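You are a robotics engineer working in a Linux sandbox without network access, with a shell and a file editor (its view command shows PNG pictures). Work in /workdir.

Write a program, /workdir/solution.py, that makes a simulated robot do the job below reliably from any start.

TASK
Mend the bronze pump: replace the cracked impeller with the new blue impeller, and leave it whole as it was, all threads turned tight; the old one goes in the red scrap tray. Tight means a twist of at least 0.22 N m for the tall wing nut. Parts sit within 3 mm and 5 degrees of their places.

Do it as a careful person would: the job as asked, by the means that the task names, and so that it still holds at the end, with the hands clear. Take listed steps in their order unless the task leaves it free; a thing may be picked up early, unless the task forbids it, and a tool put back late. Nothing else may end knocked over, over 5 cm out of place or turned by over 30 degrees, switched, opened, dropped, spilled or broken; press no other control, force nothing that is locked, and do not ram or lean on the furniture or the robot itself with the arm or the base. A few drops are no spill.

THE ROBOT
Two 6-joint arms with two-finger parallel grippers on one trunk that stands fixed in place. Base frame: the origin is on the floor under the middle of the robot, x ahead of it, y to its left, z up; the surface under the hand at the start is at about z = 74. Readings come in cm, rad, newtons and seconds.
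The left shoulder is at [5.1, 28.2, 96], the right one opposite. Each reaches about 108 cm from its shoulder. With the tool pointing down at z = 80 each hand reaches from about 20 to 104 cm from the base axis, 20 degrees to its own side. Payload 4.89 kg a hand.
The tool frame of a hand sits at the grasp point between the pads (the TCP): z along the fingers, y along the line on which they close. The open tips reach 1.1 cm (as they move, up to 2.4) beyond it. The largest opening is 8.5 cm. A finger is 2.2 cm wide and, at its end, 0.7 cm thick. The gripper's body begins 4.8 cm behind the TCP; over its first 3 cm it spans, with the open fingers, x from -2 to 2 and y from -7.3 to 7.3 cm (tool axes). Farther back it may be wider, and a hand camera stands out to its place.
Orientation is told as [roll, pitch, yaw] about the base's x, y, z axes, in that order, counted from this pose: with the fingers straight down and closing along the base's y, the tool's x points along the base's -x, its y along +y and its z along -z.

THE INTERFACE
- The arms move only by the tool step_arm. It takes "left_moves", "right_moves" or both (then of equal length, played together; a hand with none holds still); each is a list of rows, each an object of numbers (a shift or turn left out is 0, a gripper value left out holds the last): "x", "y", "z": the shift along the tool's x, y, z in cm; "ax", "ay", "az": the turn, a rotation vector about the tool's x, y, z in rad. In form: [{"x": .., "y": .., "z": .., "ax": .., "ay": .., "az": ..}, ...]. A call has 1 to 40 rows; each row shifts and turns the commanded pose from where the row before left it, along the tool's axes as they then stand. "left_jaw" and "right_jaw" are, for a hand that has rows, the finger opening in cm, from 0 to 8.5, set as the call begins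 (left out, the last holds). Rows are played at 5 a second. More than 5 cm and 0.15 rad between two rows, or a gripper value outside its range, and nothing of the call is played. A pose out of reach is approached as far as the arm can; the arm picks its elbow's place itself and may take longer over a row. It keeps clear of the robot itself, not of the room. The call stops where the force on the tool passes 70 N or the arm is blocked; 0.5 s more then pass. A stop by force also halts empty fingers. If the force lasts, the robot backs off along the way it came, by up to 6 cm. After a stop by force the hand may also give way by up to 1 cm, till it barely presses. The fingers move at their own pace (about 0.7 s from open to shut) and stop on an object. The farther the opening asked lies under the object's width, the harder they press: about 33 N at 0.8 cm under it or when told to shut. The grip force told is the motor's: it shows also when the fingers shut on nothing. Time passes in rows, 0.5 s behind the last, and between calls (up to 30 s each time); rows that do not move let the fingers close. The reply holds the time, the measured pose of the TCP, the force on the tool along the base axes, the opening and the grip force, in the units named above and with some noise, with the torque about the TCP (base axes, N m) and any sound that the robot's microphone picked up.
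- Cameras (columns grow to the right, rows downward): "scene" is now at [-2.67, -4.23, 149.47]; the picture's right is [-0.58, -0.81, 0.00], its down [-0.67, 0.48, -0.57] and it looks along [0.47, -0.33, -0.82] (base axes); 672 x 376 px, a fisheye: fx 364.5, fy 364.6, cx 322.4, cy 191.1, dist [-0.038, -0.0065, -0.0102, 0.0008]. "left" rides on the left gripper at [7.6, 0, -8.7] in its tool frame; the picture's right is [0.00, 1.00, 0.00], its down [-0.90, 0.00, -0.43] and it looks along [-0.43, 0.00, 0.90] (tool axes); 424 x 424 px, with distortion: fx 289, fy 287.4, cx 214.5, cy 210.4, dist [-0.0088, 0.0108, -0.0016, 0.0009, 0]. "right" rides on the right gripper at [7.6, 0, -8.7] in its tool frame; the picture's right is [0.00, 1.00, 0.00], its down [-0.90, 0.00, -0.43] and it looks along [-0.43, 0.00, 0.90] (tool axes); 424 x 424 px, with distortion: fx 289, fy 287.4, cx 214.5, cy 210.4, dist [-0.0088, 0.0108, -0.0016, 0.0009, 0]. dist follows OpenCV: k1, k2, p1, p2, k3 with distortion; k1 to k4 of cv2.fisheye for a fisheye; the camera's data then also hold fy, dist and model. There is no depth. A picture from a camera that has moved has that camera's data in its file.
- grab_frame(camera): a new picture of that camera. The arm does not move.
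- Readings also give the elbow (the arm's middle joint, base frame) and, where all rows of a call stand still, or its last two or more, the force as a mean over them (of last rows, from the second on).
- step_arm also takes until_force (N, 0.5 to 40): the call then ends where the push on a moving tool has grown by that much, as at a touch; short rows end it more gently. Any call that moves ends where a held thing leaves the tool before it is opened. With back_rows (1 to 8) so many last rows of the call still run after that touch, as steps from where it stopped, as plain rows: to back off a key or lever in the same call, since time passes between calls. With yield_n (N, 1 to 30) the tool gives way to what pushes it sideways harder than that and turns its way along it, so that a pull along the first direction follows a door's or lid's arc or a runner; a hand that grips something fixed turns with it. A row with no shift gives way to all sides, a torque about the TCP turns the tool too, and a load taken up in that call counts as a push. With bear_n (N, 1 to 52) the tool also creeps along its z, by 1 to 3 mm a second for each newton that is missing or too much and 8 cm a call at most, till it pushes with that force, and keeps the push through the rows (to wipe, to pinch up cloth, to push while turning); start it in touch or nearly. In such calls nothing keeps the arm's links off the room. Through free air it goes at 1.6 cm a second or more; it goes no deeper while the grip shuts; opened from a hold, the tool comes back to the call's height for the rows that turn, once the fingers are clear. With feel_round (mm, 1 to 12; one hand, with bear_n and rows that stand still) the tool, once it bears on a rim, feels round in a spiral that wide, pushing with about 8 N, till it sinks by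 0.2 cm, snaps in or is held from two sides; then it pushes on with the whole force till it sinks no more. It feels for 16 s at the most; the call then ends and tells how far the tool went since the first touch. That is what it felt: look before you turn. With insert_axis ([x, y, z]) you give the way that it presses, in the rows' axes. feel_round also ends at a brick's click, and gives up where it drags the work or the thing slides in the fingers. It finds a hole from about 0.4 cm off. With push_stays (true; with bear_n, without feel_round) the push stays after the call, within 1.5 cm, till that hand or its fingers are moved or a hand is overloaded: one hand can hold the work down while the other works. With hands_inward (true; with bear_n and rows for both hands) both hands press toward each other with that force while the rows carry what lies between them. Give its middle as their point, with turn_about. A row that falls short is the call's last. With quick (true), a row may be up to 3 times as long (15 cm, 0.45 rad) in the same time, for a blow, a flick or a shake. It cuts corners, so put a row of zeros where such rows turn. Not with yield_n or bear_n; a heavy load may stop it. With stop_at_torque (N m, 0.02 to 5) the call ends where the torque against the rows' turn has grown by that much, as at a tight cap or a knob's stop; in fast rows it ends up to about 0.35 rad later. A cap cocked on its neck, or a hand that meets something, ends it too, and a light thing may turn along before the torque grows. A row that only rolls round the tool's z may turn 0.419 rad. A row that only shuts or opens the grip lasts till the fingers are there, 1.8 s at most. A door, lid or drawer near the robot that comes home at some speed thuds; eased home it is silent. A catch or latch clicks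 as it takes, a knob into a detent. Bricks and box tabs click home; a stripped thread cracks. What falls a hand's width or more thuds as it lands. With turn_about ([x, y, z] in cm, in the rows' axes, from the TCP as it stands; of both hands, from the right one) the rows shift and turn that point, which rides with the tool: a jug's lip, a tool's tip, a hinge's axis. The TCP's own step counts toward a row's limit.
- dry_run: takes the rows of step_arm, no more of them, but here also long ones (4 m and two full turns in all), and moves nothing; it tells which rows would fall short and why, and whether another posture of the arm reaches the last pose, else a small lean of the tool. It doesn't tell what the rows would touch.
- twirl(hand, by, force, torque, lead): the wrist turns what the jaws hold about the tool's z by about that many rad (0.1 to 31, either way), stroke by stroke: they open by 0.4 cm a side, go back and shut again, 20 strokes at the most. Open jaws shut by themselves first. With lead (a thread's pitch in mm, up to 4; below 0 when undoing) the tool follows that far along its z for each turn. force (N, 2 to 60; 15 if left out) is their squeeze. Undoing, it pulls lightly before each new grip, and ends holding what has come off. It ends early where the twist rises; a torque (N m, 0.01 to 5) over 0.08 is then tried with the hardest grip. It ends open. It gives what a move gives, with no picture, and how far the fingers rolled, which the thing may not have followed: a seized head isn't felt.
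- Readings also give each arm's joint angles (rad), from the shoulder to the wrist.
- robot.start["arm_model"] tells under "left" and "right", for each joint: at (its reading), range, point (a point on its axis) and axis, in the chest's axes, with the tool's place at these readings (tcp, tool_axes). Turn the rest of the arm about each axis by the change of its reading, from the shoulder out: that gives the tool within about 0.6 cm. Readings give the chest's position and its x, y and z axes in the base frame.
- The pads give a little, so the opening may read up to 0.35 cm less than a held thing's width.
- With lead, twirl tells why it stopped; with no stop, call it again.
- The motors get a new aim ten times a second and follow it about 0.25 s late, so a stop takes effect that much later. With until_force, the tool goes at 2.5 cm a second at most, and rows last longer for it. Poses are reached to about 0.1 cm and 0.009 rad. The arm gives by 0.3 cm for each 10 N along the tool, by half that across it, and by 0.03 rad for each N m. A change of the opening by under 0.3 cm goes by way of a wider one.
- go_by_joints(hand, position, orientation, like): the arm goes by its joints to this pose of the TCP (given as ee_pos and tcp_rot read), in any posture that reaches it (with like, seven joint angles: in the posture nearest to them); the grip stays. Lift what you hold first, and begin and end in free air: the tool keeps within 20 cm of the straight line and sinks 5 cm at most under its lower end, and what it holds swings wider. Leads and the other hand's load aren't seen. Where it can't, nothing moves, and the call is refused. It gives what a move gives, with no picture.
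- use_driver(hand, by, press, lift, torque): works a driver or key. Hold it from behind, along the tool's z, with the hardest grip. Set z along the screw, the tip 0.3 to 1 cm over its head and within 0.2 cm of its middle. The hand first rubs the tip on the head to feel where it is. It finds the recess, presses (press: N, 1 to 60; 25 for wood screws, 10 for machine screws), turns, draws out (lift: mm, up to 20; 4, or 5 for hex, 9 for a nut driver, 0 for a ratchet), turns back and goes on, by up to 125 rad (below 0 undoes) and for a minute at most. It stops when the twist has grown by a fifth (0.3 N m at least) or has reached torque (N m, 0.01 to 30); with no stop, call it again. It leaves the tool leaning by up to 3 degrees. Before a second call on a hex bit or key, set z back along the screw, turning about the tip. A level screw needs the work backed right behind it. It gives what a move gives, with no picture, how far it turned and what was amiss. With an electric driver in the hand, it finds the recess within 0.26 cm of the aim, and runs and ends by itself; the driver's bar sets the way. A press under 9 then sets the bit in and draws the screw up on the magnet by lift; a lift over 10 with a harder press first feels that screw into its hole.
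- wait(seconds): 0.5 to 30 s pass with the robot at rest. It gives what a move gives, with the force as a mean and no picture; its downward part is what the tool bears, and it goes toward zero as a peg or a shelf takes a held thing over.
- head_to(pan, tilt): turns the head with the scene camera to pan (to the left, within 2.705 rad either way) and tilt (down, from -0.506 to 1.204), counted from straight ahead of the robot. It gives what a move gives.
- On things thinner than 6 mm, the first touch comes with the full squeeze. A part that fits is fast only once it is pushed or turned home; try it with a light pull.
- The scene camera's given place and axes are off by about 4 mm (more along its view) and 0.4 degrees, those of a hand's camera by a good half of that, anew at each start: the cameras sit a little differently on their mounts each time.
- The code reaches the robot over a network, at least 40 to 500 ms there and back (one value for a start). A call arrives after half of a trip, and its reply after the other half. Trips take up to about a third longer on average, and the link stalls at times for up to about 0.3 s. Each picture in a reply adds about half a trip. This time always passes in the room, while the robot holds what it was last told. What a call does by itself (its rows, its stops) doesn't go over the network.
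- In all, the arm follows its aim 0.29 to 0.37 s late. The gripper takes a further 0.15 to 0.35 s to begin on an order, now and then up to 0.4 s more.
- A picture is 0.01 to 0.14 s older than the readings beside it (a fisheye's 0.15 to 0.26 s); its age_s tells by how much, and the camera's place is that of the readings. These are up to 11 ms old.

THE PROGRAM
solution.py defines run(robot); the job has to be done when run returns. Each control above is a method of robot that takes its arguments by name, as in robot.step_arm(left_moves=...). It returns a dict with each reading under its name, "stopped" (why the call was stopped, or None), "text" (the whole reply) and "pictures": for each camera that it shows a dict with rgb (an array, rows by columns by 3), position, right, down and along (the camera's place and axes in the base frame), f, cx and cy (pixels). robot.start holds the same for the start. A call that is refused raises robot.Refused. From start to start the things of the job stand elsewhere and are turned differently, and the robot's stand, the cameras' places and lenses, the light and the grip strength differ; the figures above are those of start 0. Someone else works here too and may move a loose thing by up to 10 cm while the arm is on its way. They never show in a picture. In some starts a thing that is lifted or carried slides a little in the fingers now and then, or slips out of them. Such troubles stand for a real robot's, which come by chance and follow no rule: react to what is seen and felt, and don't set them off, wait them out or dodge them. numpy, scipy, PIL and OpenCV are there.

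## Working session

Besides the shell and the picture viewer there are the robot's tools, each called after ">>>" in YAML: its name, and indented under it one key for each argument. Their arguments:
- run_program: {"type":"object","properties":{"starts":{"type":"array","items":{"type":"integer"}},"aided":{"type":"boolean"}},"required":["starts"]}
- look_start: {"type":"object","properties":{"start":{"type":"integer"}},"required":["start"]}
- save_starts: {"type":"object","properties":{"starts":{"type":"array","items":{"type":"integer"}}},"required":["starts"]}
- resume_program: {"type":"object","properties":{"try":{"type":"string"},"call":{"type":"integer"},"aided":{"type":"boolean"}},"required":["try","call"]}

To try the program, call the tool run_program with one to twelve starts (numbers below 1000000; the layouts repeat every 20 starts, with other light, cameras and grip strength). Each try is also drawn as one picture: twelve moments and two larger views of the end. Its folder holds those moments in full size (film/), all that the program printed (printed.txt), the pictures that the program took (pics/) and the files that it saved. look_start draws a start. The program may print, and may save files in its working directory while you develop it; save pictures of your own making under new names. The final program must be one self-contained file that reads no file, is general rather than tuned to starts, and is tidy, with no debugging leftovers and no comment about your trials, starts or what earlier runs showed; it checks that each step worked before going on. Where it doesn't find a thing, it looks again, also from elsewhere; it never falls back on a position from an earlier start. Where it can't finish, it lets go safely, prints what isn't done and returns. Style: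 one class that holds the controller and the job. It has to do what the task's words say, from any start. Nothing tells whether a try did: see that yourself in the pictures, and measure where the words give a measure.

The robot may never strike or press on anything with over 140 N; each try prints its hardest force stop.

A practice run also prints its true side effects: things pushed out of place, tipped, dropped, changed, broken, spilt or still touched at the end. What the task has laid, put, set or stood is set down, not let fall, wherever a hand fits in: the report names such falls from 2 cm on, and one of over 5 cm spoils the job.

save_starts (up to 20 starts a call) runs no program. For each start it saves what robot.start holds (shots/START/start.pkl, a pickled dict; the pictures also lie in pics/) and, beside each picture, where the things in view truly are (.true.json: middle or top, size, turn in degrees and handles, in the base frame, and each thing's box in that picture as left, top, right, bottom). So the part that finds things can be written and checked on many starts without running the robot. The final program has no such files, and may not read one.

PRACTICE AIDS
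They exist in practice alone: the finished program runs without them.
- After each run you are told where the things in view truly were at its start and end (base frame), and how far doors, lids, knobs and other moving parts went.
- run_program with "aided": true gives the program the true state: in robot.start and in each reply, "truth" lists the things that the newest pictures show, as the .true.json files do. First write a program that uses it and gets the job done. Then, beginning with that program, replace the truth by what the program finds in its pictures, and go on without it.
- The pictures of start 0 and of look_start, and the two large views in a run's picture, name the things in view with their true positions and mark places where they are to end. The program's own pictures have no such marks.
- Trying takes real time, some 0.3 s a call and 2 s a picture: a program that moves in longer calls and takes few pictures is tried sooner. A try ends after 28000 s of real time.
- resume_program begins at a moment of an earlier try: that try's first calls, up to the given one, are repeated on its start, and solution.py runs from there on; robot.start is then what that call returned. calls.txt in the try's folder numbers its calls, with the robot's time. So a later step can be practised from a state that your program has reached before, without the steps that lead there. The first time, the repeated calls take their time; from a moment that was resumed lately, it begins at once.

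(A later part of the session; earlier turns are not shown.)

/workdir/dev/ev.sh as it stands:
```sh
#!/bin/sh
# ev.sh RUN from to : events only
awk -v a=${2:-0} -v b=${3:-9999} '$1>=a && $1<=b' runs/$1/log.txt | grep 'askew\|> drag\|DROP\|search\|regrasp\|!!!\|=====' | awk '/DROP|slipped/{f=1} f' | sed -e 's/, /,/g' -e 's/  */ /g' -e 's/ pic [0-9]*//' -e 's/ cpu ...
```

```bash
cd /workdir; dev/ev.sh 028_start2 0 9999 170 | sed -n '/put the old/,/fit the new/p'; dev/ev.sh 028_start18 0 9999 170 | sed -n '/put the old/,/fit the new/p'; dev/ev.sh 028_start0 0 9999 170 | sed -n '/take off the second/,/take off the cover/p'; grep -h "DROP forced\|> drag" runs/028_*/log.txt
```

```text
 298 907.5 ===== put the old impeller in the scrap tray
 309 929.2 DROP old impeller [67.429,-7.781,83.271]
 310 930.7 !!!!! the old impeller was let fall for practice
 318 945.5 search old impeller 0.59 [64.205,-16.778,77.903] err [0.05,-0.05,0.23] yaw -11.8 tilt 135.2/135 true [65.2,-16.0,76.4] 84.0
 322 962.4 search old impeller 0.65 [64.233,-16.76,77.903] err [0.08,-0.04,0.23] yaw -12.0 tilt 135.2/135 true [65.2,-16.0,76.4] 84.0
 322 962.4 askew old impeller 0.65 [64.248,-16.781,77.91] err [0.06,-0.0,0.24] yaw -11.2 tilt 135.0/135 true [65.2,-16.0,76.4] 84.0
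 322 962.4 ===== fit the new impeller
 171 483.5 ===== put the old impeller in the scrap tray
 181 500.8 !!!!! the old impeller slipped out of the fingers
 189 516.1 search old impeller 0.17 [70.033,11.725,77.254] err [-1.66,5.93,-2.75] yaw -29.7 tilt 90.0/0 true [71.7,4.0,80.0] -90.0
 193 532.9 search old impeller 0.13 [67.621,8.636,77.254] err [-2.29,4.87,-2.75] yaw 7.4 tilt 90.0/0 true [71.7,4.0,80.0] -90.0
 193 532.9 askew old impeller 0.14 [70.099,10.982,77.395] err [-1.57,5.27,-3.15] yaw 14.0 tilt 107.8/0 true [71.7,4.0,80.0] -90.0
 197 557.1 search old impeller 0.12 [70.693,4.514,80.65] err [-1.01,0.51,2.45] yaw 1.1 tilt 0.0/0 true [71.7,4.0,80.0] -90.0
 197 557.1 askew old impeller 0.36 [71.92,3.964,78.108] err [0.08,-0.14,-0.1] yaw 0.0 tilt 5.4/0 true [71.7,4.0,80.0] -90.0
 201 593.4 search old impeller 0.14 [72.028,2.463,80.65] err [0.33,-1.54,2.45] yaw 2.0 tilt 0.0/0 true [71.7,4.0,80.0] -90.0
 205 615.8 search old impeller 0.13 [71.883,4.617,80.65] err [0.18,0.62,2.45] yaw 1.6 tilt 0.0/0 true [71.7,4.0,80.0] -90.0
 205 615.8 askew old impeller 0.24 [71.259,3.343,78.075] err [-0.09,-0.38,-0.18] yaw -2.2 tilt 14.3/0 true [71.7,4.0,80.0] -90.0
 210 653.1 search old impeller 0.08 [71.085,-8.049,76.454] err [-2.4,-12.24,-3.55] yaw 6.1 tilt 90.0/0 true [71.7,4.0,80.0] -90.0
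 210 653.1 askew old impeller 0.03 [71.087,-8.068,76.433] err [-2.4,-12.25,-3.57] yaw 5.8 tilt 90.1/0 true [71.7,4.0,80.0] -90.0
 214 681.2 search old impeller 0.08 [67.124,5.628,77.254] err [-3.3,2.9,-2.75] yaw -15.2 tilt 90.0/0 true [71.7,4.0,80.0] -90.0
 218 701.5 search old impeller 0.12 [69.84,9.889,77.254] err [-3.61,5.48,-2.75] yaw 13.1 tilt 90.0/0 true [71.7,4.0,80.0] -90.0
 222 721.7 search old impeller 0.13 [65.089,2.952,77.254]
 226 740.9 search old impeller 0.1 [69.595,4.673,80.65] err [-2.11,0.67,2.45] yaw 9.6 tilt 0.0/0 true [71.7,4.0,80.0] -90.0
 226 740.9 askew old impeller 0.15 [66.147,7.784,79.397] err [-3.87,3.77,0.05] yaw 15.1 tilt 68.8/0 true [71.7,4.0,80.0] -90.0
 230 770.9 search old impeller 0.05 [68.774,8.751,76.454]
 234 791.9 search old impeller 0.04 [62.44,-9.184,79.654] err [-10.86,-12.37,-0.35] yaw -27.0 tilt 90.0/0 true [71.7,4.0,80.0] -90.0
 238 815.1 search old impeller 0.18 [72.371,3.564,80.65] err [0.67,-0.44,2.45] yaw 0.5 tilt 0.0/0 true [71.7,4.0,80.0] -90.0
 242 835.7 search old impeller 0.17 [77.49,7.453,77.254] err [3.99,3.46,-2.75] yaw -0.2 tilt 90.0/0 true [71.7,4.0,80.0] -90.0
 242 835.7 askew old impeller 0.25 [77.54,7.437,77.309] err [4.04,3.44,-2.76] yaw 0.3 tilt 92.1/0 true [71.7,4.0,80.0] -90.0
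 247 868.6 search old impeller 0.22 [77.551,7.698,77.254] err [4.05,3.73,-2.75] yaw -0.9 tilt 90.0/0 true [71.7,4.0,80.0] -90.0
 247 868.6 askew old impeller 0.24 [77.571,7.116,77.542] err [4.07,3.14,-2.5] yaw -0.8 tilt 91.3/0 true [71.7,4.0,80.0] -90.0
 251 893.1 search old impeller 0.19 [72.816,3.789,80.65] err [1.12,-0.21,2.45] yaw 1.3 tilt 0.0/0 true [71.7,4.0,80.0] -90.0
 253 908.9 regrasp old impeller width 2.15 [71.741,3.803,83.047,0.0,0.0,-0.002] tilt 0.094 -> 0.0
 259 919.5 !!!!! the old impeller slipped out of the fingers
 267 934.9 search old impeller 0.17 [70.051,11.736,77.254] err [-1.65,5.94,-2.75] yaw 29.9 tilt 90.0/0 true [71.7,4.0,80.0] -90.0
 271 950.7 search old impeller 0.12 [70.323,5.88,80.65] err [-1.38,1.88,2.45] yaw 0.3 tilt 0.0/0 true [71.7,4.0,80.0] -90.0
 271 950.7 askew old impeller 0.19 [72.257,3.92,78.008] err [0.3,-0.14,-0.21] yaw -0.3 tilt 8.4/0 true [71.7,4.0,80.0] -90.0
 275 983.5 search old impeller 0.16 [70.782,4.545,80.65] err [-0.92,0.55,2.45] yaw 2.4 tilt 0.0/0 true [71.7,4.0,80.0] -90.0
 275 983.5 askew old impeller 0.43 [71.826,3.909,78.226] err [0.07,-0.13,0.03] yaw -0.2 tilt 2.1/0 true [71.7,4.0,80.0] -90.0
 277 1006.8 regrasp old impeller width 2.15 [71.767,3.837,83.177,0.0,0.0,-0.276] tilt 0.036 -> 0.0
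 297 1040.2 !!!!! the old impeller slipped out of the fingers
 305 1054.7 search old impeller 0.7 [55.159,-13.968,77.65] err [-0.04,-0.17,0.05] yaw 1.1 tilt 180.0/180 true [55.2,-13.8,75.8] 31.0
 309 1073.1 search old impeller 0.7 [55.212,-13.933,77.65] err [0.01,-0.13,0.05] yaw 1.0 tilt 180.0/180 true [55.2,-13.8,75.8] 31.0
 312 1080.4 regrasp old impeller width 5.45 [54.295,-13.796,77.38,-0.0,-0.8,-0.145] tilt 3.142 -> 1.571
 329 1107.5 regrasp old impeller width 2.15 [47.656,-13.395,77.342,-0.255,-0.784,0.202] tilt 1.576 -> 0.0
 357 1154.7 ===== fit the new impeller
 77 262.9 ===== take off the second nut
 118 406.9 DROP second nut [59.01,-0.609,83.34]
 119 408.6 !!!!! the second nut was let fall for practice
 125 424.9 search second nut 0.31 [59.191,-0.628,75.548] err [0.05,0.17,-0.22] yaw -1.5 tilt 64.2/64 true [60.3,-1.4,76.4] -26.0
 129 449.6 search second nut 0.37 [59.276,-0.564,75.548] err [0.12,0.21,-0.22] yaw -2.6 tilt 64.2/64 true [60.3,-1.4,76.4] -26.0
 129 449.6 askew second nut 0.43 [59.131,-0.679,75.821] err [-0.02,0.14,0.08] yaw 0.2 tilt 63.0/64 true [60.3,-1.4,76.4] -26.0
 130 449.6 regrasp second nut width 2.83 [59.203,-2.138,78.201,-0.31,-0.229,1.173] tilt 1.1 -> 1.12
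 142 508.8 !!!!! the second nut didn't come to rest where it should
 156 533.7 search second nut 0.21 [48.165,-2.165,74.748] err [-0.02,0.03,-0.02] yaw 0.4 tilt 64.2/64 true [48.2,-3.5,75.4] -90.0
 160 555.9 search second nut 0.33 [48.277,-2.192,74.748] err [0.06,0.0,-0.02] yaw -0.6 tilt 64.2/64 true [48.2,-3.5,75.4] -90.0
 161 555.9 regrasp second nut width 1.15 [48.255,-4.323,76.683,0.0,-0.64,1.561] tilt 1.12 -> 0.0
 191 636.5 ===== take off the cover
  70  227.2  DROP forced drag
  70  227.2  > drag first wing nut
 164  464.9  DROP forced drag
 164  464.9  > drag second wing nut
 177  542.8  > drag second wing nut
```

```bash
cd /workdir && ls && cat mk.sh && wc -l src/*.py && cat src/a_geom.py
```

```text
dev
mk.sh
pics
runs
shots
solution.py
src
start0
#!/bin/sh
cd /workdir
if [ "$1" = final ]; then cat src/[a-z]_*.py > solution.py; else cat src/[a-y]_*.py dev/dbg.py $@ > solution.py; fi
python3 -c "import solution" && wc -l solution.py
  297 src/a_geom.py
  376 src/b_see.py
  133 src/c_move.py
  150 src/d_find.py
  272 src/e_handle.py
  239 src/f_job.py
    4 src/z_run.py
 1471 total
"""Mend the bronze pump: swap its cracked impeller for the new one and close it up tight.

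Things are found by fitting the edges of simple solid models to the pictures.
Lengths are in cm and angles in rad. A "frame" is a 4 x 4 matrix; a "pose" of the
hand is [x, y, z, roll, pitch, yaw], as the robot reads it.
"""
from functools import lru_cache, partial
from itertools import islice, product
from types import SimpleNamespace

import cv2
import numpy as np
from numpy.linalg import inv, norm
from scipy.optimize import least_squares
from scipy.spatial import ConvexHull
from scipy.spatial.transform import Rotation

PI = np.pi
OTHER = {"left": "right", "right": "left"}
FINGERS_DOWN = np.diag([-1.0, 1.0, -1.0])
UP, STILL = np.array([0, 0, 1.0, 0, 0, 0]), np.zeros(6)
X, Y, Z, ROLL, PITCH, YAW = range(6)
ON_LEVEL, UPRIGHT, FREE = (X, Y, YAW), (X, Y, Z, YAW), tuple(range(6))

TABLE_HEIGHT = 74.0     # the first guess; it is measured along with the hand camera's mount
SAFE_HEIGHT = 30.0      # of the TCP over the table: above all that stands there
REST_HEIGHT = 64.0      # of a hand that keeps out of the way
REACH = 88.0            # from an arm's first axis, with the fingers down at the table
NEAREST = 34.0          # the least x for a hand on its way: nearer, it comes up against the robot itself
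ARM_SPAN, WRIST_LINK, WRIST_ASIDE, WRIST_BEHIND = 80.3, 10.0, 13.3, 24.2
SWING = PI / 2          # a stroke on a nut rolls the hand from this yaw to its opposite
CAMERA_PLACE, CAMERA_ALONG = np.array([7.6, 0, -8.7]), np.array([-0.435, 0, 0.9])

STUD_OFFSET, STUD_TOP, SHAFT_TOP = 4.6, 8.1, 7.25
IMPELLER_SEAT, COVER_SEAT, NUT_SEAT = 4.2, 6.6, 7.1
PLATE_TOP, TRAY_FLOOR, TRAY_RIM = 0.8, 0.4, 3.2
THREAD_PITCH, THREAD_TOP = 0.1, 7.7
TRUE_WITHIN = 0.04      # how far a fitted part may be turned from its place: under half of the 5 degrees allowed
SNUG, TIGHTEN_TO = 0.12, 0.36   # N m: where a nut meets the cover, and well over the 0.22 that counts as tight


def frame(position=(0, 0, 0), turn=(0, 0, 0)):
    result = np.eye(4)
    result[:3, :3] = Rotation.from_rotvec(turn).as_matrix()
    result[:3, 3] = position
    return result


def carry(by, points):
    return points @ by[:3, :3].T + by[:3, 3]


def hand_frame(pose):
    result = frame(pose[:3])
    result[:3, :3] = Rotation.from_euler("xyz", pose[3:]).as_matrix() @ FINGERS_DOWN
    return result


def hand_pose(of):
    return np.r_[of[:3, 3], Rotation.from_matrix(of[:3, :3] @ FINGERS_DOWN).as_euler("xyz")]


def nudged(of, step, pivot=(0, 0, 0)):
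    """A frame shifted by step[:3] and turned by step[3:] about its own point `pivot`."""
    point = carry(of, np.asarray(pivot, float))
    return frame(point + step[:3], step[3:]) @ frame(-point) @ of


def backed(pose, distance):
    """A hand's pose, drawn back along the fingers."""
    return np.r_[carry(hand_frame(pose), np.array([0, 0, -distance])), pose[3:]]


def rows_through(poses):
    """The rows, for step_arm, that lead from the first of these poses through the others."""
    steps = [inv(hand_frame(a)) @ hand_frame(b) for a, b in zip(poses, poses[1:])]
    return [np.r_[step[:3, 3], Rotation.from_matrix(step[:3, :3]).as_rotvec()] for step in steps]


def yaw_of(of):
    return np.arctan2(of[1, 0], of[0, 0])


def tilt_of(of):
    return np.arccos(np.clip(of[2, 2], -1, 1))


def slant_of(tool):
    """How far a hand's fingers point away from straight down."""
    return PI - tilt_of(tool)


def lowest(shape, at):
    return carry(at, shape.corners)[:, Z].min()


def set_on(shape, turned, spot=(0, 0, 0)):
    """The frame of a shape, turned like this, that rests on a level with its middle over the level's point `spot`."""
    return frame(spot - np.r_[carry(turned, shape.middle)[:2], lowest(shape, turned)]) @ turned


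def alike(thing, at):
    """All the frames at which a thing looks as it does at this one."""
    return [at @ frame(turn=(0, 0, turn)) for turn in np.arange(0, 2 * PI - 0.01, thing.period)]


def nearest_rest(thing, at):
    """Of the ways in which a thing rests on a level, the one that is most like its lie at this frame."""
    return max(thing.rests, key=lambda rest: max(turned[Z, :3] @ at[Z, :3] for turned in alike(thing, rest)))


def all_turns(period):
    """Frames that are turned every way, about 0.35 rad apart, for a thing that looks the same after this turn."""
    return [frame(turn=Rotation.from_euler("ZXZ", (yaw, tilt, spin)).as_rotvec())
            for tilt in np.arange(0.25, PI, 0.34) for spin in np.arange(0, period - 0.01, PI / 9)
            for yaw in np.linspace(0, 2 * PI, int(18 * np.sin(tilt)) + 2)[:-1]]


def ranked(options):
    """Tuples that begin with a score, the highest first."""
    return sorted(options, key=lambda option: -option[0])


def wrap(angle, period):
    return (angle + period / 2) % period - period / 2


def ring(radius, z, x=0.0, y=0.0, sides=32, phase=0.0):
    angles = phase + np.arange(sides) * 2 * PI / sides
    return np.column_stack([x + radius * np.cos(angles), y + radius * np.sin(angles), np.full(sides, z)])


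def prism(outline, bottom, top):
    return np.array([[*point[:2], z] for point in outline for z in (bottom, top)], float)


def cylinder(radius, bottom, top, x=0.0, y=0.0, sides=32):
    return prism(ring(radius, 0, x, y, sides), bottom, top)


def rectangle(half_x, half_y, corner=0.0):
    quarters = zip((1, -1, -1, 1), (1, 1, -1, -1), range(0, 16, 4))
    return np.vstack([ring(corner, 0, a * (half_x - corner), b * (half_y - corner), 16, k * PI / 8)[:5 if corner else 1]
                      for a, b, k in quarters])


def faces_of(solid):
    return np.unique(ConvexHull(solid).equations.round(5), axis=0)


def distance_to(solids, points):
    """How far points lie outside convex solids, given by their faces (negative inside)."""
    return np.min([(points @ faces[:, :-1].T + faces[:, -1]).max(-1) for faces in solids], axis=0)


def hidden_by(solids, points, eye):
    hidden = np.zeros(len(points), bool)
    for faces in solids:
        slope = (eye - points) @ faces[:, :3].T
        slope[slope == 0] = 1e-9
        cross = -(points @ faces[:, :3].T + faces[:, 3] + 0.02) / slope
        hidden |= np.where(slope < 0, cross, 0).max(1).clip(0) < np.where(slope > 0, cross, 1).min(1)
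    return hidden


def model(solids, marks=(), spacing=0.15):
    """A union of convex solids, with closed lines marked on its top faces and on its foot (at z = 0).

    Each row of `edges` holds a point, the edge's direction there and the normals of its two faces.
    """
    def sampled(a, b, *normals):
        count = max(1, round(norm(b - a) / spacing))
        return np.array([np.r_[a + (b - a) * (i + 0.5) / count, (b - a) / norm(b - a), normals[0], normals[1]]
                         for i in range(count)])

    faces = [faces_of(solid) for solid in solids]
    edges = []
    for index, solid in enumerate(solids):
        hull = ConvexHull(solid)
        normals = hull.equations[:, :3]
        own = np.vstack([sampled(*solid[np.delete(hull.simplices[i], k)], normals[i], normals[j])
                         for i, others in enumerate(hull.neighbors) for k, j in enumerate(others)
                         if j > i and normals[i] @ normals[j] < 0.9999])
        others = faces[:index] + faces[index + 1:]
        for a, b in ((6, 9), (9, 6)) if others else ():
            own = own[distance_to(others, own[:, :3] + 0.06 * own[:, a:a + 3] - 0.03 * own[:, b:b + 3]) > 0]
        edges.append(own)
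    for line in marks:
        normal = (0, 0, 1 if line[0, Z] else -1)
        edges += [sampled(a, b, normal, normal) for a, b in zip(line, np.roll(line, 1, 0))]
    edges, corners = np.vstack(edges), np.vstack(solids)
    bend = (edges[:, 6:9] * edges[:, 9:12]).sum(1)
    middle = (corners.min(0) + corners.max(0)) / 2
    return SimpleNamespace(solids=solids, faces=faces, edges=edges, crisp=(bend < 0.7) | (bend > 0.9999),
                           points=edges[::5, :3], corners=corners[ConvexHull(corners).vertices], middle=middle,
                           radius=norm(corners - middle, axis=1).max())


def flange_outline():
    return np.vstack([ring(3.6, 0, sides=64), ring(1.0, 0, STUD_OFFSET), ring(1.0, 0, -STUD_OFFSET)])


def pump_model():
    outline = flange_outline()
    below = [prism(rectangle(7.5, 5.5), 0, PLATE_TOP), cylinder(2.9, PLATE_TOP, 3.4, sides=16)]
    pipes = [cylinder(radius, side * start, side * end, sides=24)[:, [0, 2, 1]] + [0, 0, 5.0]
             for radius, start, end in ((1.2, 3.0, 5.37), (1.4, 5.37, 6.0)) for side in (1, -1)]
    studs = [cylinder(0.29, COVER_SEAT, 8.0, x, sides=12) for x in (STUD_OFFSET, -STUD_OFFSET)]
    pump = model(below + pipes + studs + [prism(outline, 3.4, COVER_SEAT)], [ring(2.86, COVER_SEAT, sides=64)], 0.25)
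    rim = [(3.6 * np.cos(a), 3.6 * np.sin(a)) for a in np.radians([56, 73, 90])]
    walls = [[(2.86, 0), (5.6, 0), (5.2, 0.8), (2.55, 2.6), (2.55, 1.6)],
             [(2.55, 1.6), (2.55, 2.6), rim[0], (1.4, 2.65)], [(1.4, 2.65), *rim, (0, 2.9)]]
    hollow = [prism(wall, IMPELLER_SEAT, COVER_SEAT) * [a, b, 1] for wall in walls for a in (1, -1) for b in (1, -1)]
    hollow += [prism(outline, 3.4, IMPELLER_SEAT), cylinder(0.5, IMPELLER_SEAT, SHAFT_TOP, sides=8)]
    pump.faces[-1:] = [faces_of(solid) for solid in hollow]
    return pump


def cover_model():
    holes = [ring(0.37, z, x, sides=12) for x in (STUD_OFFSET, -STUD_OFFSET) for z in (0, 0.5)]
    return model([prism(flange_outline(), 0, 0.5), cylinder(1.4, 0.5, 1.2), cylinder(1.65, 1.2, 1.72)],
                 holes + [ring(1.25, 0)])


def nut_model():
    outline = [(0.5, 1.12), (1.19, 1.32), (1.79, 2.04), (1.7, 2.82), (0.92, 2.83), (0.44, 1.62)]
    wing = prism(outline, -0.18, 0.18)[:, [0, 2, 1]]
    return model([cylinder(0.8, 0, 0.32, sides=24), cylinder(0.6, 0.32, 1.58, sides=24), wing, wing * [-1, 1, 1]],
                 [ring(0.34, z, sides=12) for z in (0, 1.58)], spacing=0.1)


def impeller_model():
    vane = [prism([(0.9, -0.18), (1.8, -0.08), (1.71, 0.28), (0.9, 0.18)], 0, 2.35),
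            prism([(1.8, -0.08), (2.53, 0.28), (2.37, 0.6), (1.71, 0.28)], 0, 2.35),
            cylinder(0.26, 0, 2.35, 2.44, 0.44, sides=10)]
    vanes = [carry(frame(turn=(0, 0, k * PI / 3)), solid) for k in range(6) for solid in vane]
    return model([cylinder(1.1, 0, 3.6)] + vanes, [ring(0.8, 3.6), ring(0.62, 3.6, sides=6, phase=PI / 2)])


def tray_model():
    walls = [prism(rectangle(0.15, 5.6) + [side * 5.35, 0, 0], 0, TRAY_RIM) for side in (1, -1)]
    walls += [prism(rectangle(4.6, 0.15) + [0, side * 6.35, 0], 0, TRAY_RIM) for side in (1, -1)]
    outline = rectangle(5.5, 6.5, corner=1.0)
    tray = model([prism(outline, 0, TRAY_RIM)], spacing=0.3)
    tray.faces = [faces_of(solid) for solid in walls + [prism(outline, 0, TRAY_FLOOR)]]
    return tray


def leaflet_model():
    def panel(left, right, low, high):
        return np.array([(-9.65 + 15.35 * up, y, 26.5 * up) for y, up in
                         ((left, low), (right, low), (right, high), (left, high))])

    stand = prism([(-9.65, 0), (5.7, 26.5), (9.65, 0)], -21, 21)[:, [0, 2, 1]]
    panels = [panel(6.7, -6.7, 0.03, 0.895), panel(20, -20, 0.465, 0.895), panel(-7.4, -19.3, 0.07, 0.373)]
    return model([stand], panels, spacing=0.6)


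def finger_reach(opening):
    """How far the finger tips reach beyond the TCP."""
    return np.interp(opening, (2.0, 2.8, 3.6, 5.0, 7.0, 8.5), (2.41, 2.37, 2.28, 2.09, 1.62, 1.07))


@lru_cache(maxsize=256)
def hand_model(opening):
    """Fingers and their links, then the gripper's body and the camera, in the tool's axes."""
    tip, pad = finger_reach(opening), opening / 2
    finger = [(pad, tip), (pad + 0.75, tip), (pad + 1.4, tip - 2.0), (pad + 1.5, tip - 3.8), (pad, tip - 3.8)]
    link = [(pad, tip - 3.8), (pad + 1.6, tip - 3.6), (pad + 3.2, tip - 5.2), (pad / 2 + 5.2, -7.8), (0, -7.8),
            (0, -4.8)]
    side = [prism(finger, -1.1, 1.1)[:, [2, 0, 1]], prism(link, -1.9, 1.9)[:, [2, 0, 1]]]
    body = [prism(rectangle(4.4, 5.2), -12, -7.4), cylinder(6.6, -31, -11, sides=8),
            prism(rectangle(2.2, 2.4) + [7.6, 0, 0], -12, -7.4)]
    solids = side + [solid * [1, -1, 1] for solid in side] + body
    corners = np.vstack(solids)
    return SimpleNamespace(solids=solids, faces=[faces_of(solid) for solid in solids], points=corners, corners=corners)


def way_to_take(width, jaw, pinch, axes, pull=5, height=None, yaw=None):
    """A grip across this `width` of a part, at `pinch` over its foot, closing along one of these `axes` of the part.

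    `jaw` holds the open and the shut setting; `pull` is the hardest that the part is lifted with (N). From straight
    above, the TCP is at `height` over the foot and the hand has this `yaw` against the part's (None: any will do).
    """
    return SimpleNamespace(width=width, open=jaw[0], shut=jaw[1], pinch=np.array([0, 0, pinch]),
                           axes=np.array(axes, float), pull=pull, height=height, yaw=yaw)


HUB = way_to_take(2.15, (3.6, 0.5), 3.2, ring(1, 0, sides=24), pull=25, height=4.9)
VANE_TIPS = way_to_take(5.45, (6.6, 4.2), 1.2, ring(1, 0, sides=6, phase=0.18), pull=15)
KNOB = way_to_take(3.27, (4.6, 1.8), 1.46, ring(1, 0, sides=24), pull=15, height=3.05)
COVER_RIM = way_to_take(7.2, (8.5, 5.8), 0.25, [(0, 1, 0), (0, -1, 0)], pull=15)
WING_TIPS = way_to_take(3.55, (4.8, 2.7), 2.15, [(1, 0, 0), (-1, 0, 0)], height=3.9, yaw=PI / 2)
WING_FLATS = way_to_take(0.4, (4.8, 0.0), 2.3, [(0, 1, 0), (0, -1, 0)], height=4.2, yaw=0.0)
NUT_HUB = way_to_take(1.15, (2.8, 0.0), 1.2, WING_FLATS.axes)
NUT_FLANGE = way_to_take(1.55, (2.9, 0.0), 0.16, ring(1, 0, sides=8))
NUT_ENDS = way_to_take(2.83, (3.9, 1.8), 1.42, [(0, 0, 1), (0, 0, -1)])
```

```bash
cd /workdir && cat src/d_find.py src/c_move.py
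```

```text
    # ---------------------------------------------------------------- finding

    def believe(self, thing, at):
        if thing is self.held:
            self.hold = inv(hand_frame(self.pose())) @ at
        elif thing.fitted:
            thing.seat = inv(self.pump.frame) @ at
        else:
            thing.frame = at

    def track(self, view, thing, spread=1.5, freedom=ON_LEVEL):
        """Measures a thing anew near where it is believed to be. Tells whether it is there."""
        at = self.frame_of(thing)
        if spread:
            turns = np.arange(-thing.period / 2, thing.period / 2, PI / 24) if thing.grip else (-0.1, 0, 0.1)
            starts = [nudged(at, [0, 0, 0, 0, 0, turn], thing.shape.middle) for turn in turns]
            at = self.scan(view, thing, starts, spread)
        at = self.refine([view], thing, at, freedom)
        there = self.quality(view, thing, at) > thing.sure
        if there:
            self.believe(thing, at)
        return there

    def middle_of(self, thing):
        return carry(self.frame_of(thing), thing.shape.middle)

    def spot(self, thing):
        """A first, rough place for a thing, from the scene camera; the head looks round if need be."""
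        best = (0.0, None)
        for pan, tilt in ((None, None), (0.0, 0.9), (0.6, 0.9), (-0.6, 0.9)):
            if pan is not None:
                self.state = self.robot.head_to(pan=pan, tilt=tilt)
                self.state = self.robot.wait(seconds=0.5)
            if pan is not None or self.overview is None:
                self.overview = self.look("scene")
            best = ranked([best] + self.search([self.overview], thing))[0]
            if best[0] > (0.3 if thing.grip else 0.58):
                break
        thing.frame = best[1]
        return thing.frame is not None

    def spot_leaflet(self):
        """Notes the leaflet, if one stands behind the pump, so as to keep clear of it."""
        behind = self.pump.frame[:3, 3] + [26, 0, 0]
        self.leaflet.frame = None
        at = self.scan(self.overview, self.leaflet, [frame(behind, (0, 0, k * 0.04)) for k in range(-8, 9)], 21)
        at = self.refine([self.overview], self.leaflet, at, ON_LEVEL)
        if self.quality(self.overview, self.leaflet, at) > self.leaflet.sure:
            self.leaflet.frame = at

    def views_for(self, thing, point, distance, yaws):
        """Views of a point from each of these yaws, with all that is known, other than this thing, blanked."""
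        views = []
        for yaw in yaws:
            self.travel(self.viewpoint(point, distance, yaw), jaw=8.5)
            views.append(self.look())
            for other in (self.tray, self.new):
                if other is not thing and not other.fitted:
                    self.track(views[-1], other)
            self.blank_known(views[-1], thing)
        return views

    def examine(self, views, thing, point):
        """How two close views show a thing to lie near this point: (rating, frame)."""
        rating, at = self.search(views, thing, point, 1 + thing.shape.radius / 2, 2, fallen=True)[0]
        if rating > thing.sure + 0.2 and self.clearance(thing.shape, at, [thing], table=False) > 0.4:
            return rating, at
        guess = frame(point - thing.shape.middle) if at is None else at
        return ranked([(rating, at), self.fit_askew(views, thing, guess)])[0]

    def hunt(self, thing, near):
        """Looks for a lost thing near where it was, then all round: from afar, then from close by. Gives its frame."""
        ahead, across = (-0.6, 0.6), (1.7, -1.7)
        best, examined = (max(thing.sure, 0.26), None), {ahead: [], across: []}
        for shift, yaws in (((0, 0), ahead), ((3, 0), across), ((-16, 0), ahead), ((0, 20), ahead), ((0, -20), ahead),
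                            ((-18, 24), ahead), ((-18, -24), ahead), ((10, 14), across), ((10, -14), across)):
            outlook = np.r_[near[:2] + shift, self.table + 2]
            for rating, at in self.search(self.views_for(thing, outlook, 31, yaws), thing, outlook, 18, 4, True)[:3]:
                point = carry(at, thing.shape.middle) if rating > 0.1 else None
                if point is None or any(norm(point - other) < thing.shape.radius for other in examined[yaws]):
                    continue
                examined[yaws].append(point)
                views = self.views_for(thing, point, 16 + thing.shape.radius, yaws[::-1])
                best = ranked([best, self.examine(views, thing, point)])[0]
                if best[0] > max(thing.sure + 0.1, 0.3):
                    return best[1]
        return best[1]

    def inspect(self, thing, yaw=0.0):
        """Brings the camera over where a thing is believed to be and measures it. Tells whether it is there."""
        distance, jaw = (18, thing.grip.open) if thing.grip else (26, 8.5)
        for _ in range(3):
            believed = self.middle_of(thing)
            self.travel(self.viewpoint(believed, distance, yaw), jaw=jaw)
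            view = self.look()
            if thing.fitted and not self.track(view, self.pump):
                return False
            if not self.track(view, thing, spread=1.5 if tilt_of(self.frame_of(thing)) < 0.1 else 0):
                return False
            if norm(self.middle_of(thing) - believed) < 1:
                break
        return True

    def locate(self, thing):
        """Finds a thing: where it was, or else by looking round for it."""
        if not thing.astray and self.inspect(thing):
            return
        was_fitted = thing.fitted
        if was_fitted:
            self.locate(self.pump)
            if any(self.inspect(thing, yaw) for yaw in (0.7, -0.7)):
                return
        last, found = self.frame_of(thing), None
        thing.frame, thing.fitted = None, False
        try:
            found = self.hunt(thing, last[:3, 3])
        finally:
            thing.frame = last if found is None else found
            thing.fitted, thing.astray = found is None and was_fitted, found is None and not was_fitted
        if found is None:
            raise LookupError(f"the {thing.name} is not found")
        if was_fitted:
            raise RuntimeError(f"the {thing.name} is not in its place on the pump")

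    def calibrate(self):
        """Measures where the hand's camera truly sits, and the table's height, from several views of the pump."""
        self.travel(self.viewpoint(self.middle_of(self.pump), 40), jaw=8.5)
        quality, at = self.search([self.look()], self.pump, self.pump.frame[:2, 3], 20)[0]
        if quality < 0.45:
            raise RuntimeError("the pump is not where it seemed to be")
        mount, views = np.eye(4), []
        if not self.mounts:
            error = self.pump.frame[:3, 3] - at[:3, 3]
            for thing in self.things:
                if thing.frame is not None:
                    thing.frame = frame(-error) @ thing.frame
        self.pump.frame = at
        for distance, yaw, pitch in ((27, 0, 0), (22, 1.3, -0.2), (21, 0, -0.5), (22, -1.3, -0.2), (20, 0, 0.1)):
            self.travel(self.viewpoint(carry(at, np.array([0, 0, 5.0])), distance, yaw, pitch))
            views.append(self.look())
            views[-1].frame = views[-1].told @ mount
            at = self.refine(views, self.pump, at, ON_LEVEL, (9, 5, 3), mount)
        self.pump.frame = self.refine(views, self.pump, at, UPRIGHT, (3, 2, 2), mount)
        if min(self.quality(view, self.pump, self.pump.frame) for view in views) < 0.45:
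            raise RuntimeError("the views of the pump don't agree")
        self.mounts[self.hand], self.table = mount, self.pump.frame[2, 3]
        for thing in self.things:
            if thing.frame is not None and len(self.mounts) == 1:
                thing.frame[2, 3] = self.table

    # ---------------------------------------------------------------- moving

    def read(self, name):
        return np.array(self.state[f"{self.hand}_{name}"], float)

    def pose(self):
        return np.r_[self.read("ee_pos"), self.read("tcp_rot")]

    def opening(self):
        return float(np.clip(self.read("grip_width"), 0, 8.5))

    def moves(self, rows):
        return {f"{self.hand}_moves": [dict(zip(("x", "y", "z", "ax", "ay", "az"), map(float, row))) for row in rows]}

    def play(self, rows, jaw=None, **options):
        """Plays rows of [shift, turn] in the tool's axes. Gives the reason if they were stopped."""
        if jaw is not None:
            options[f"{self.hand}_jaw"] = float(jaw)
        for first in range(0, len(rows), 40):
            self.state = self.robot.step_arm(**self.moves(rows[first:first + 40]), **options)
            stopped, part = self.state["stopped"], self.held
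            if part and ("left the tool" in (stopped or "") or self.opening() < self.grip.width - 0.6):
                part.frame, part.astray, self.held = self.frame_of(part), True, None
                raise RuntimeError(f"the {part.name} slipped out of the fingers")
            if stopped:
                return stopped
        return None

    def rows_to(self, *goals, pace=2.8, eased=True):
        """Rows from the measured pose through the goals, `pace` cm long on average."""
        poses = [self.pose()]
        for goal in goals:
            start, change = poses[-1], goal - poses[-1]
            count = int(max(norm(change[:3]) / pace, np.abs(change[3:]).sum() / 0.09)) + 1
            shares = np.arange(1, count + 1) / count
            poses += [start + change * share for share in ((1 - np.cos(PI * shares)) / 2 if eased else shares)]
        return rows_through(poses)

    def overreach(self, pose):
        """By how much a pose asks for more than the upper arm and the forearm span."""
        wrist, fingers = backed(pose, WRIST_BEHIND)[:3] - self.base(self.hand), hand_frame(pose)[:3, 2]
        lean = np.arctan2(fingers[:2] @ wrist[:2] / norm(wrist[:2]), -fingers[2])
        out = np.sqrt(max(0, wrist[:2] @ wrist[:2] - WRIST_ASIDE ** 2))
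        return np.hypot(out - WRIST_LINK * np.cos(lean), wrist[2] - WRIST_LINK * np.sin(lean)) - ARM_SPAN

    def within_reach(self, pose):
        """A pose, kept off the robot's body and drawn in as far as the arm needs."""
        pose = np.r_[max(pose[X], NEAREST), pose[1:]]
        inward = np.r_[(self.base(self.hand) - pose[:3])[:2] / self.stretch(pose), 0, 0, 0, 0]
        while self.overreach(pose) > 0 and self.stretch(pose) > 30:
            pose = pose + 0.25 * inward
        return pose

    def can_reach(self, pose):
        """Whether the arm can bring the hand to this pose; for a leaning hand, the robot is asked as well."""
        if self.overreach(pose) > 0 or slant_of(hand_frame(pose)) < 0.2:
            return self.overreach(pose) <= 0
        rows = rows_through(np.vstack([np.linspace(self.pose(), backed(pose, 4), 9), pose]))
        return "fall short" not in self.robot.dry_run(**self.moves(rows))["text"]

    def move(self, *goals, jaw=None, pace=2.8):
        """Through free air. A little that is left over is made up by a second move."""
        for way in (goals, goals[-1:]):
            stopped = self.play(self.rows_to(*way, pace=pace) + [STILL], jaw)
            miss = np.abs(self.pose() - goals[-1])
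            if stopped or miss[:3].max() > 2:
                break
            if miss[:3].max() < 0.8 and miss[3:].max() < 0.05:
                return
        raise RuntimeError(f"the hand didn't get to {goals[-1].round(1)}: {stopped or 'it fell short'}")

    def settle(self, goal):
        """Takes out what a move has left over."""
        miss = np.abs(self.pose() - goal)
        if miss[:3].max() > 0.12 or miss[3:].max() > 0.02:
            self.move(goal, pace=0.5)

    def feel_to(self, goal, force=3.0, pace=0.12):
        """Goes straight toward a pose till the push has grown by `force`. Tells whether it touched."""
        return self.play(self.rows_to(goal, pace=pace, eased=False) + [STILL], until_force=force) is not None

    def set_jaw(self, opening):
        self.play([STILL] * 4, opening)

    def gap(self, pose, opening, but=None):
        """How near the hand at this pose, with what it holds, comes to the table and the known things."""
        tool, but = hand_frame(pose), [but, self.held]
        least = self.clearance(hand_model(opening), tool, but)
        return min(least, self.clearance(self.held.shape, tool @ self.hold, but)) if self.held else least

    def travel(self, goal, jaw=None):
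        """Up, across and down to a pose, no higher than it takes to clear the things on the way."""
        start, opening = self.pose(), max(self.opening(), jaw or 0)
        if self.overreach(goal) > 0.5:
            raise RuntimeError(f"{goal[:3].round(1)} is out of the {self.hand} arm's reach")
        height = max(start[Z], goal[Z])
        margin = min(1.0, self.gap(goal, opening) - 0.1) if goal[Z] >= start[Z] - 0.5 else 1.0
        steps = 2 + int(norm(goal[:2] - start[:2]) / 1.5 + np.abs(goal - start)[3:].sum() / 0.25)
        for pose in np.linspace(start, goal, steps):
            while height < self.table + SAFE_HEIGHT and self.gap(pose + UP * (height - pose[Z]), opening) < margin:
                height += 0.5
        corners = [self.within_reach(end + UP * (height - end[Z])) for end in (start, goal) if height - end[Z] > 0.3]
        self.move(*corners, goal, jaw=jaw)

    def viewpoint(self, point, distance, yaw=0.0, pitch=0.0):
        """The hand's pose, within reach and clear of things, that has a point in the middle of its picture."""
        pose = np.array([0, 0, 0, 0, pitch, yaw])
        pose[:3] = point - carry(hand_frame(pose), CAMERA_PLACE + distance * CAMERA_ALONG)
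        pose = self.within_reach(pose)
        if pose[Z] < self.table + SAFE_HEIGHT and self.gap(pose, 8.5) < 1:
            return self.viewpoint(point, distance + 2, yaw, pitch)
        return pose

    def withdraw(self):
        """Takes the hand up, aside and high, clear of the work and of the other arm."""
        base, high = self.base(self.hand), max(self.pose()[Z], self.table + SAFE_HEIGHT)
        self.move(self.within_reach(np.r_[self.pose()[:2], high, 0, 0, 0]),
                  np.r_[base[:2] + [31, -2 * np.sign(base[Y])], self.table + REST_HEIGHT, 0, 0, 0])

    def use(self, hand):
        """Lets this hand work, with its camera calibrated; the other one keeps out of its way."""
        if hand != self.hand:
            self.hand = OTHER[hand]
            self.withdraw()
            self.hand = hand
        if hand not in self.mounts:
            self.calibrate()

    def hand_for(self, *things):
        """The hand to reach all these things with: the one at work if it well can, else the one that has it easier."""
        need = {hand: max(self.stretch(self.middle_of(thing), hand) for thing in things) for hand in OTHER}
        return self.hand if self.hand and need[self.hand] < REACH - 3 else min(OTHER, key=need.get)
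```

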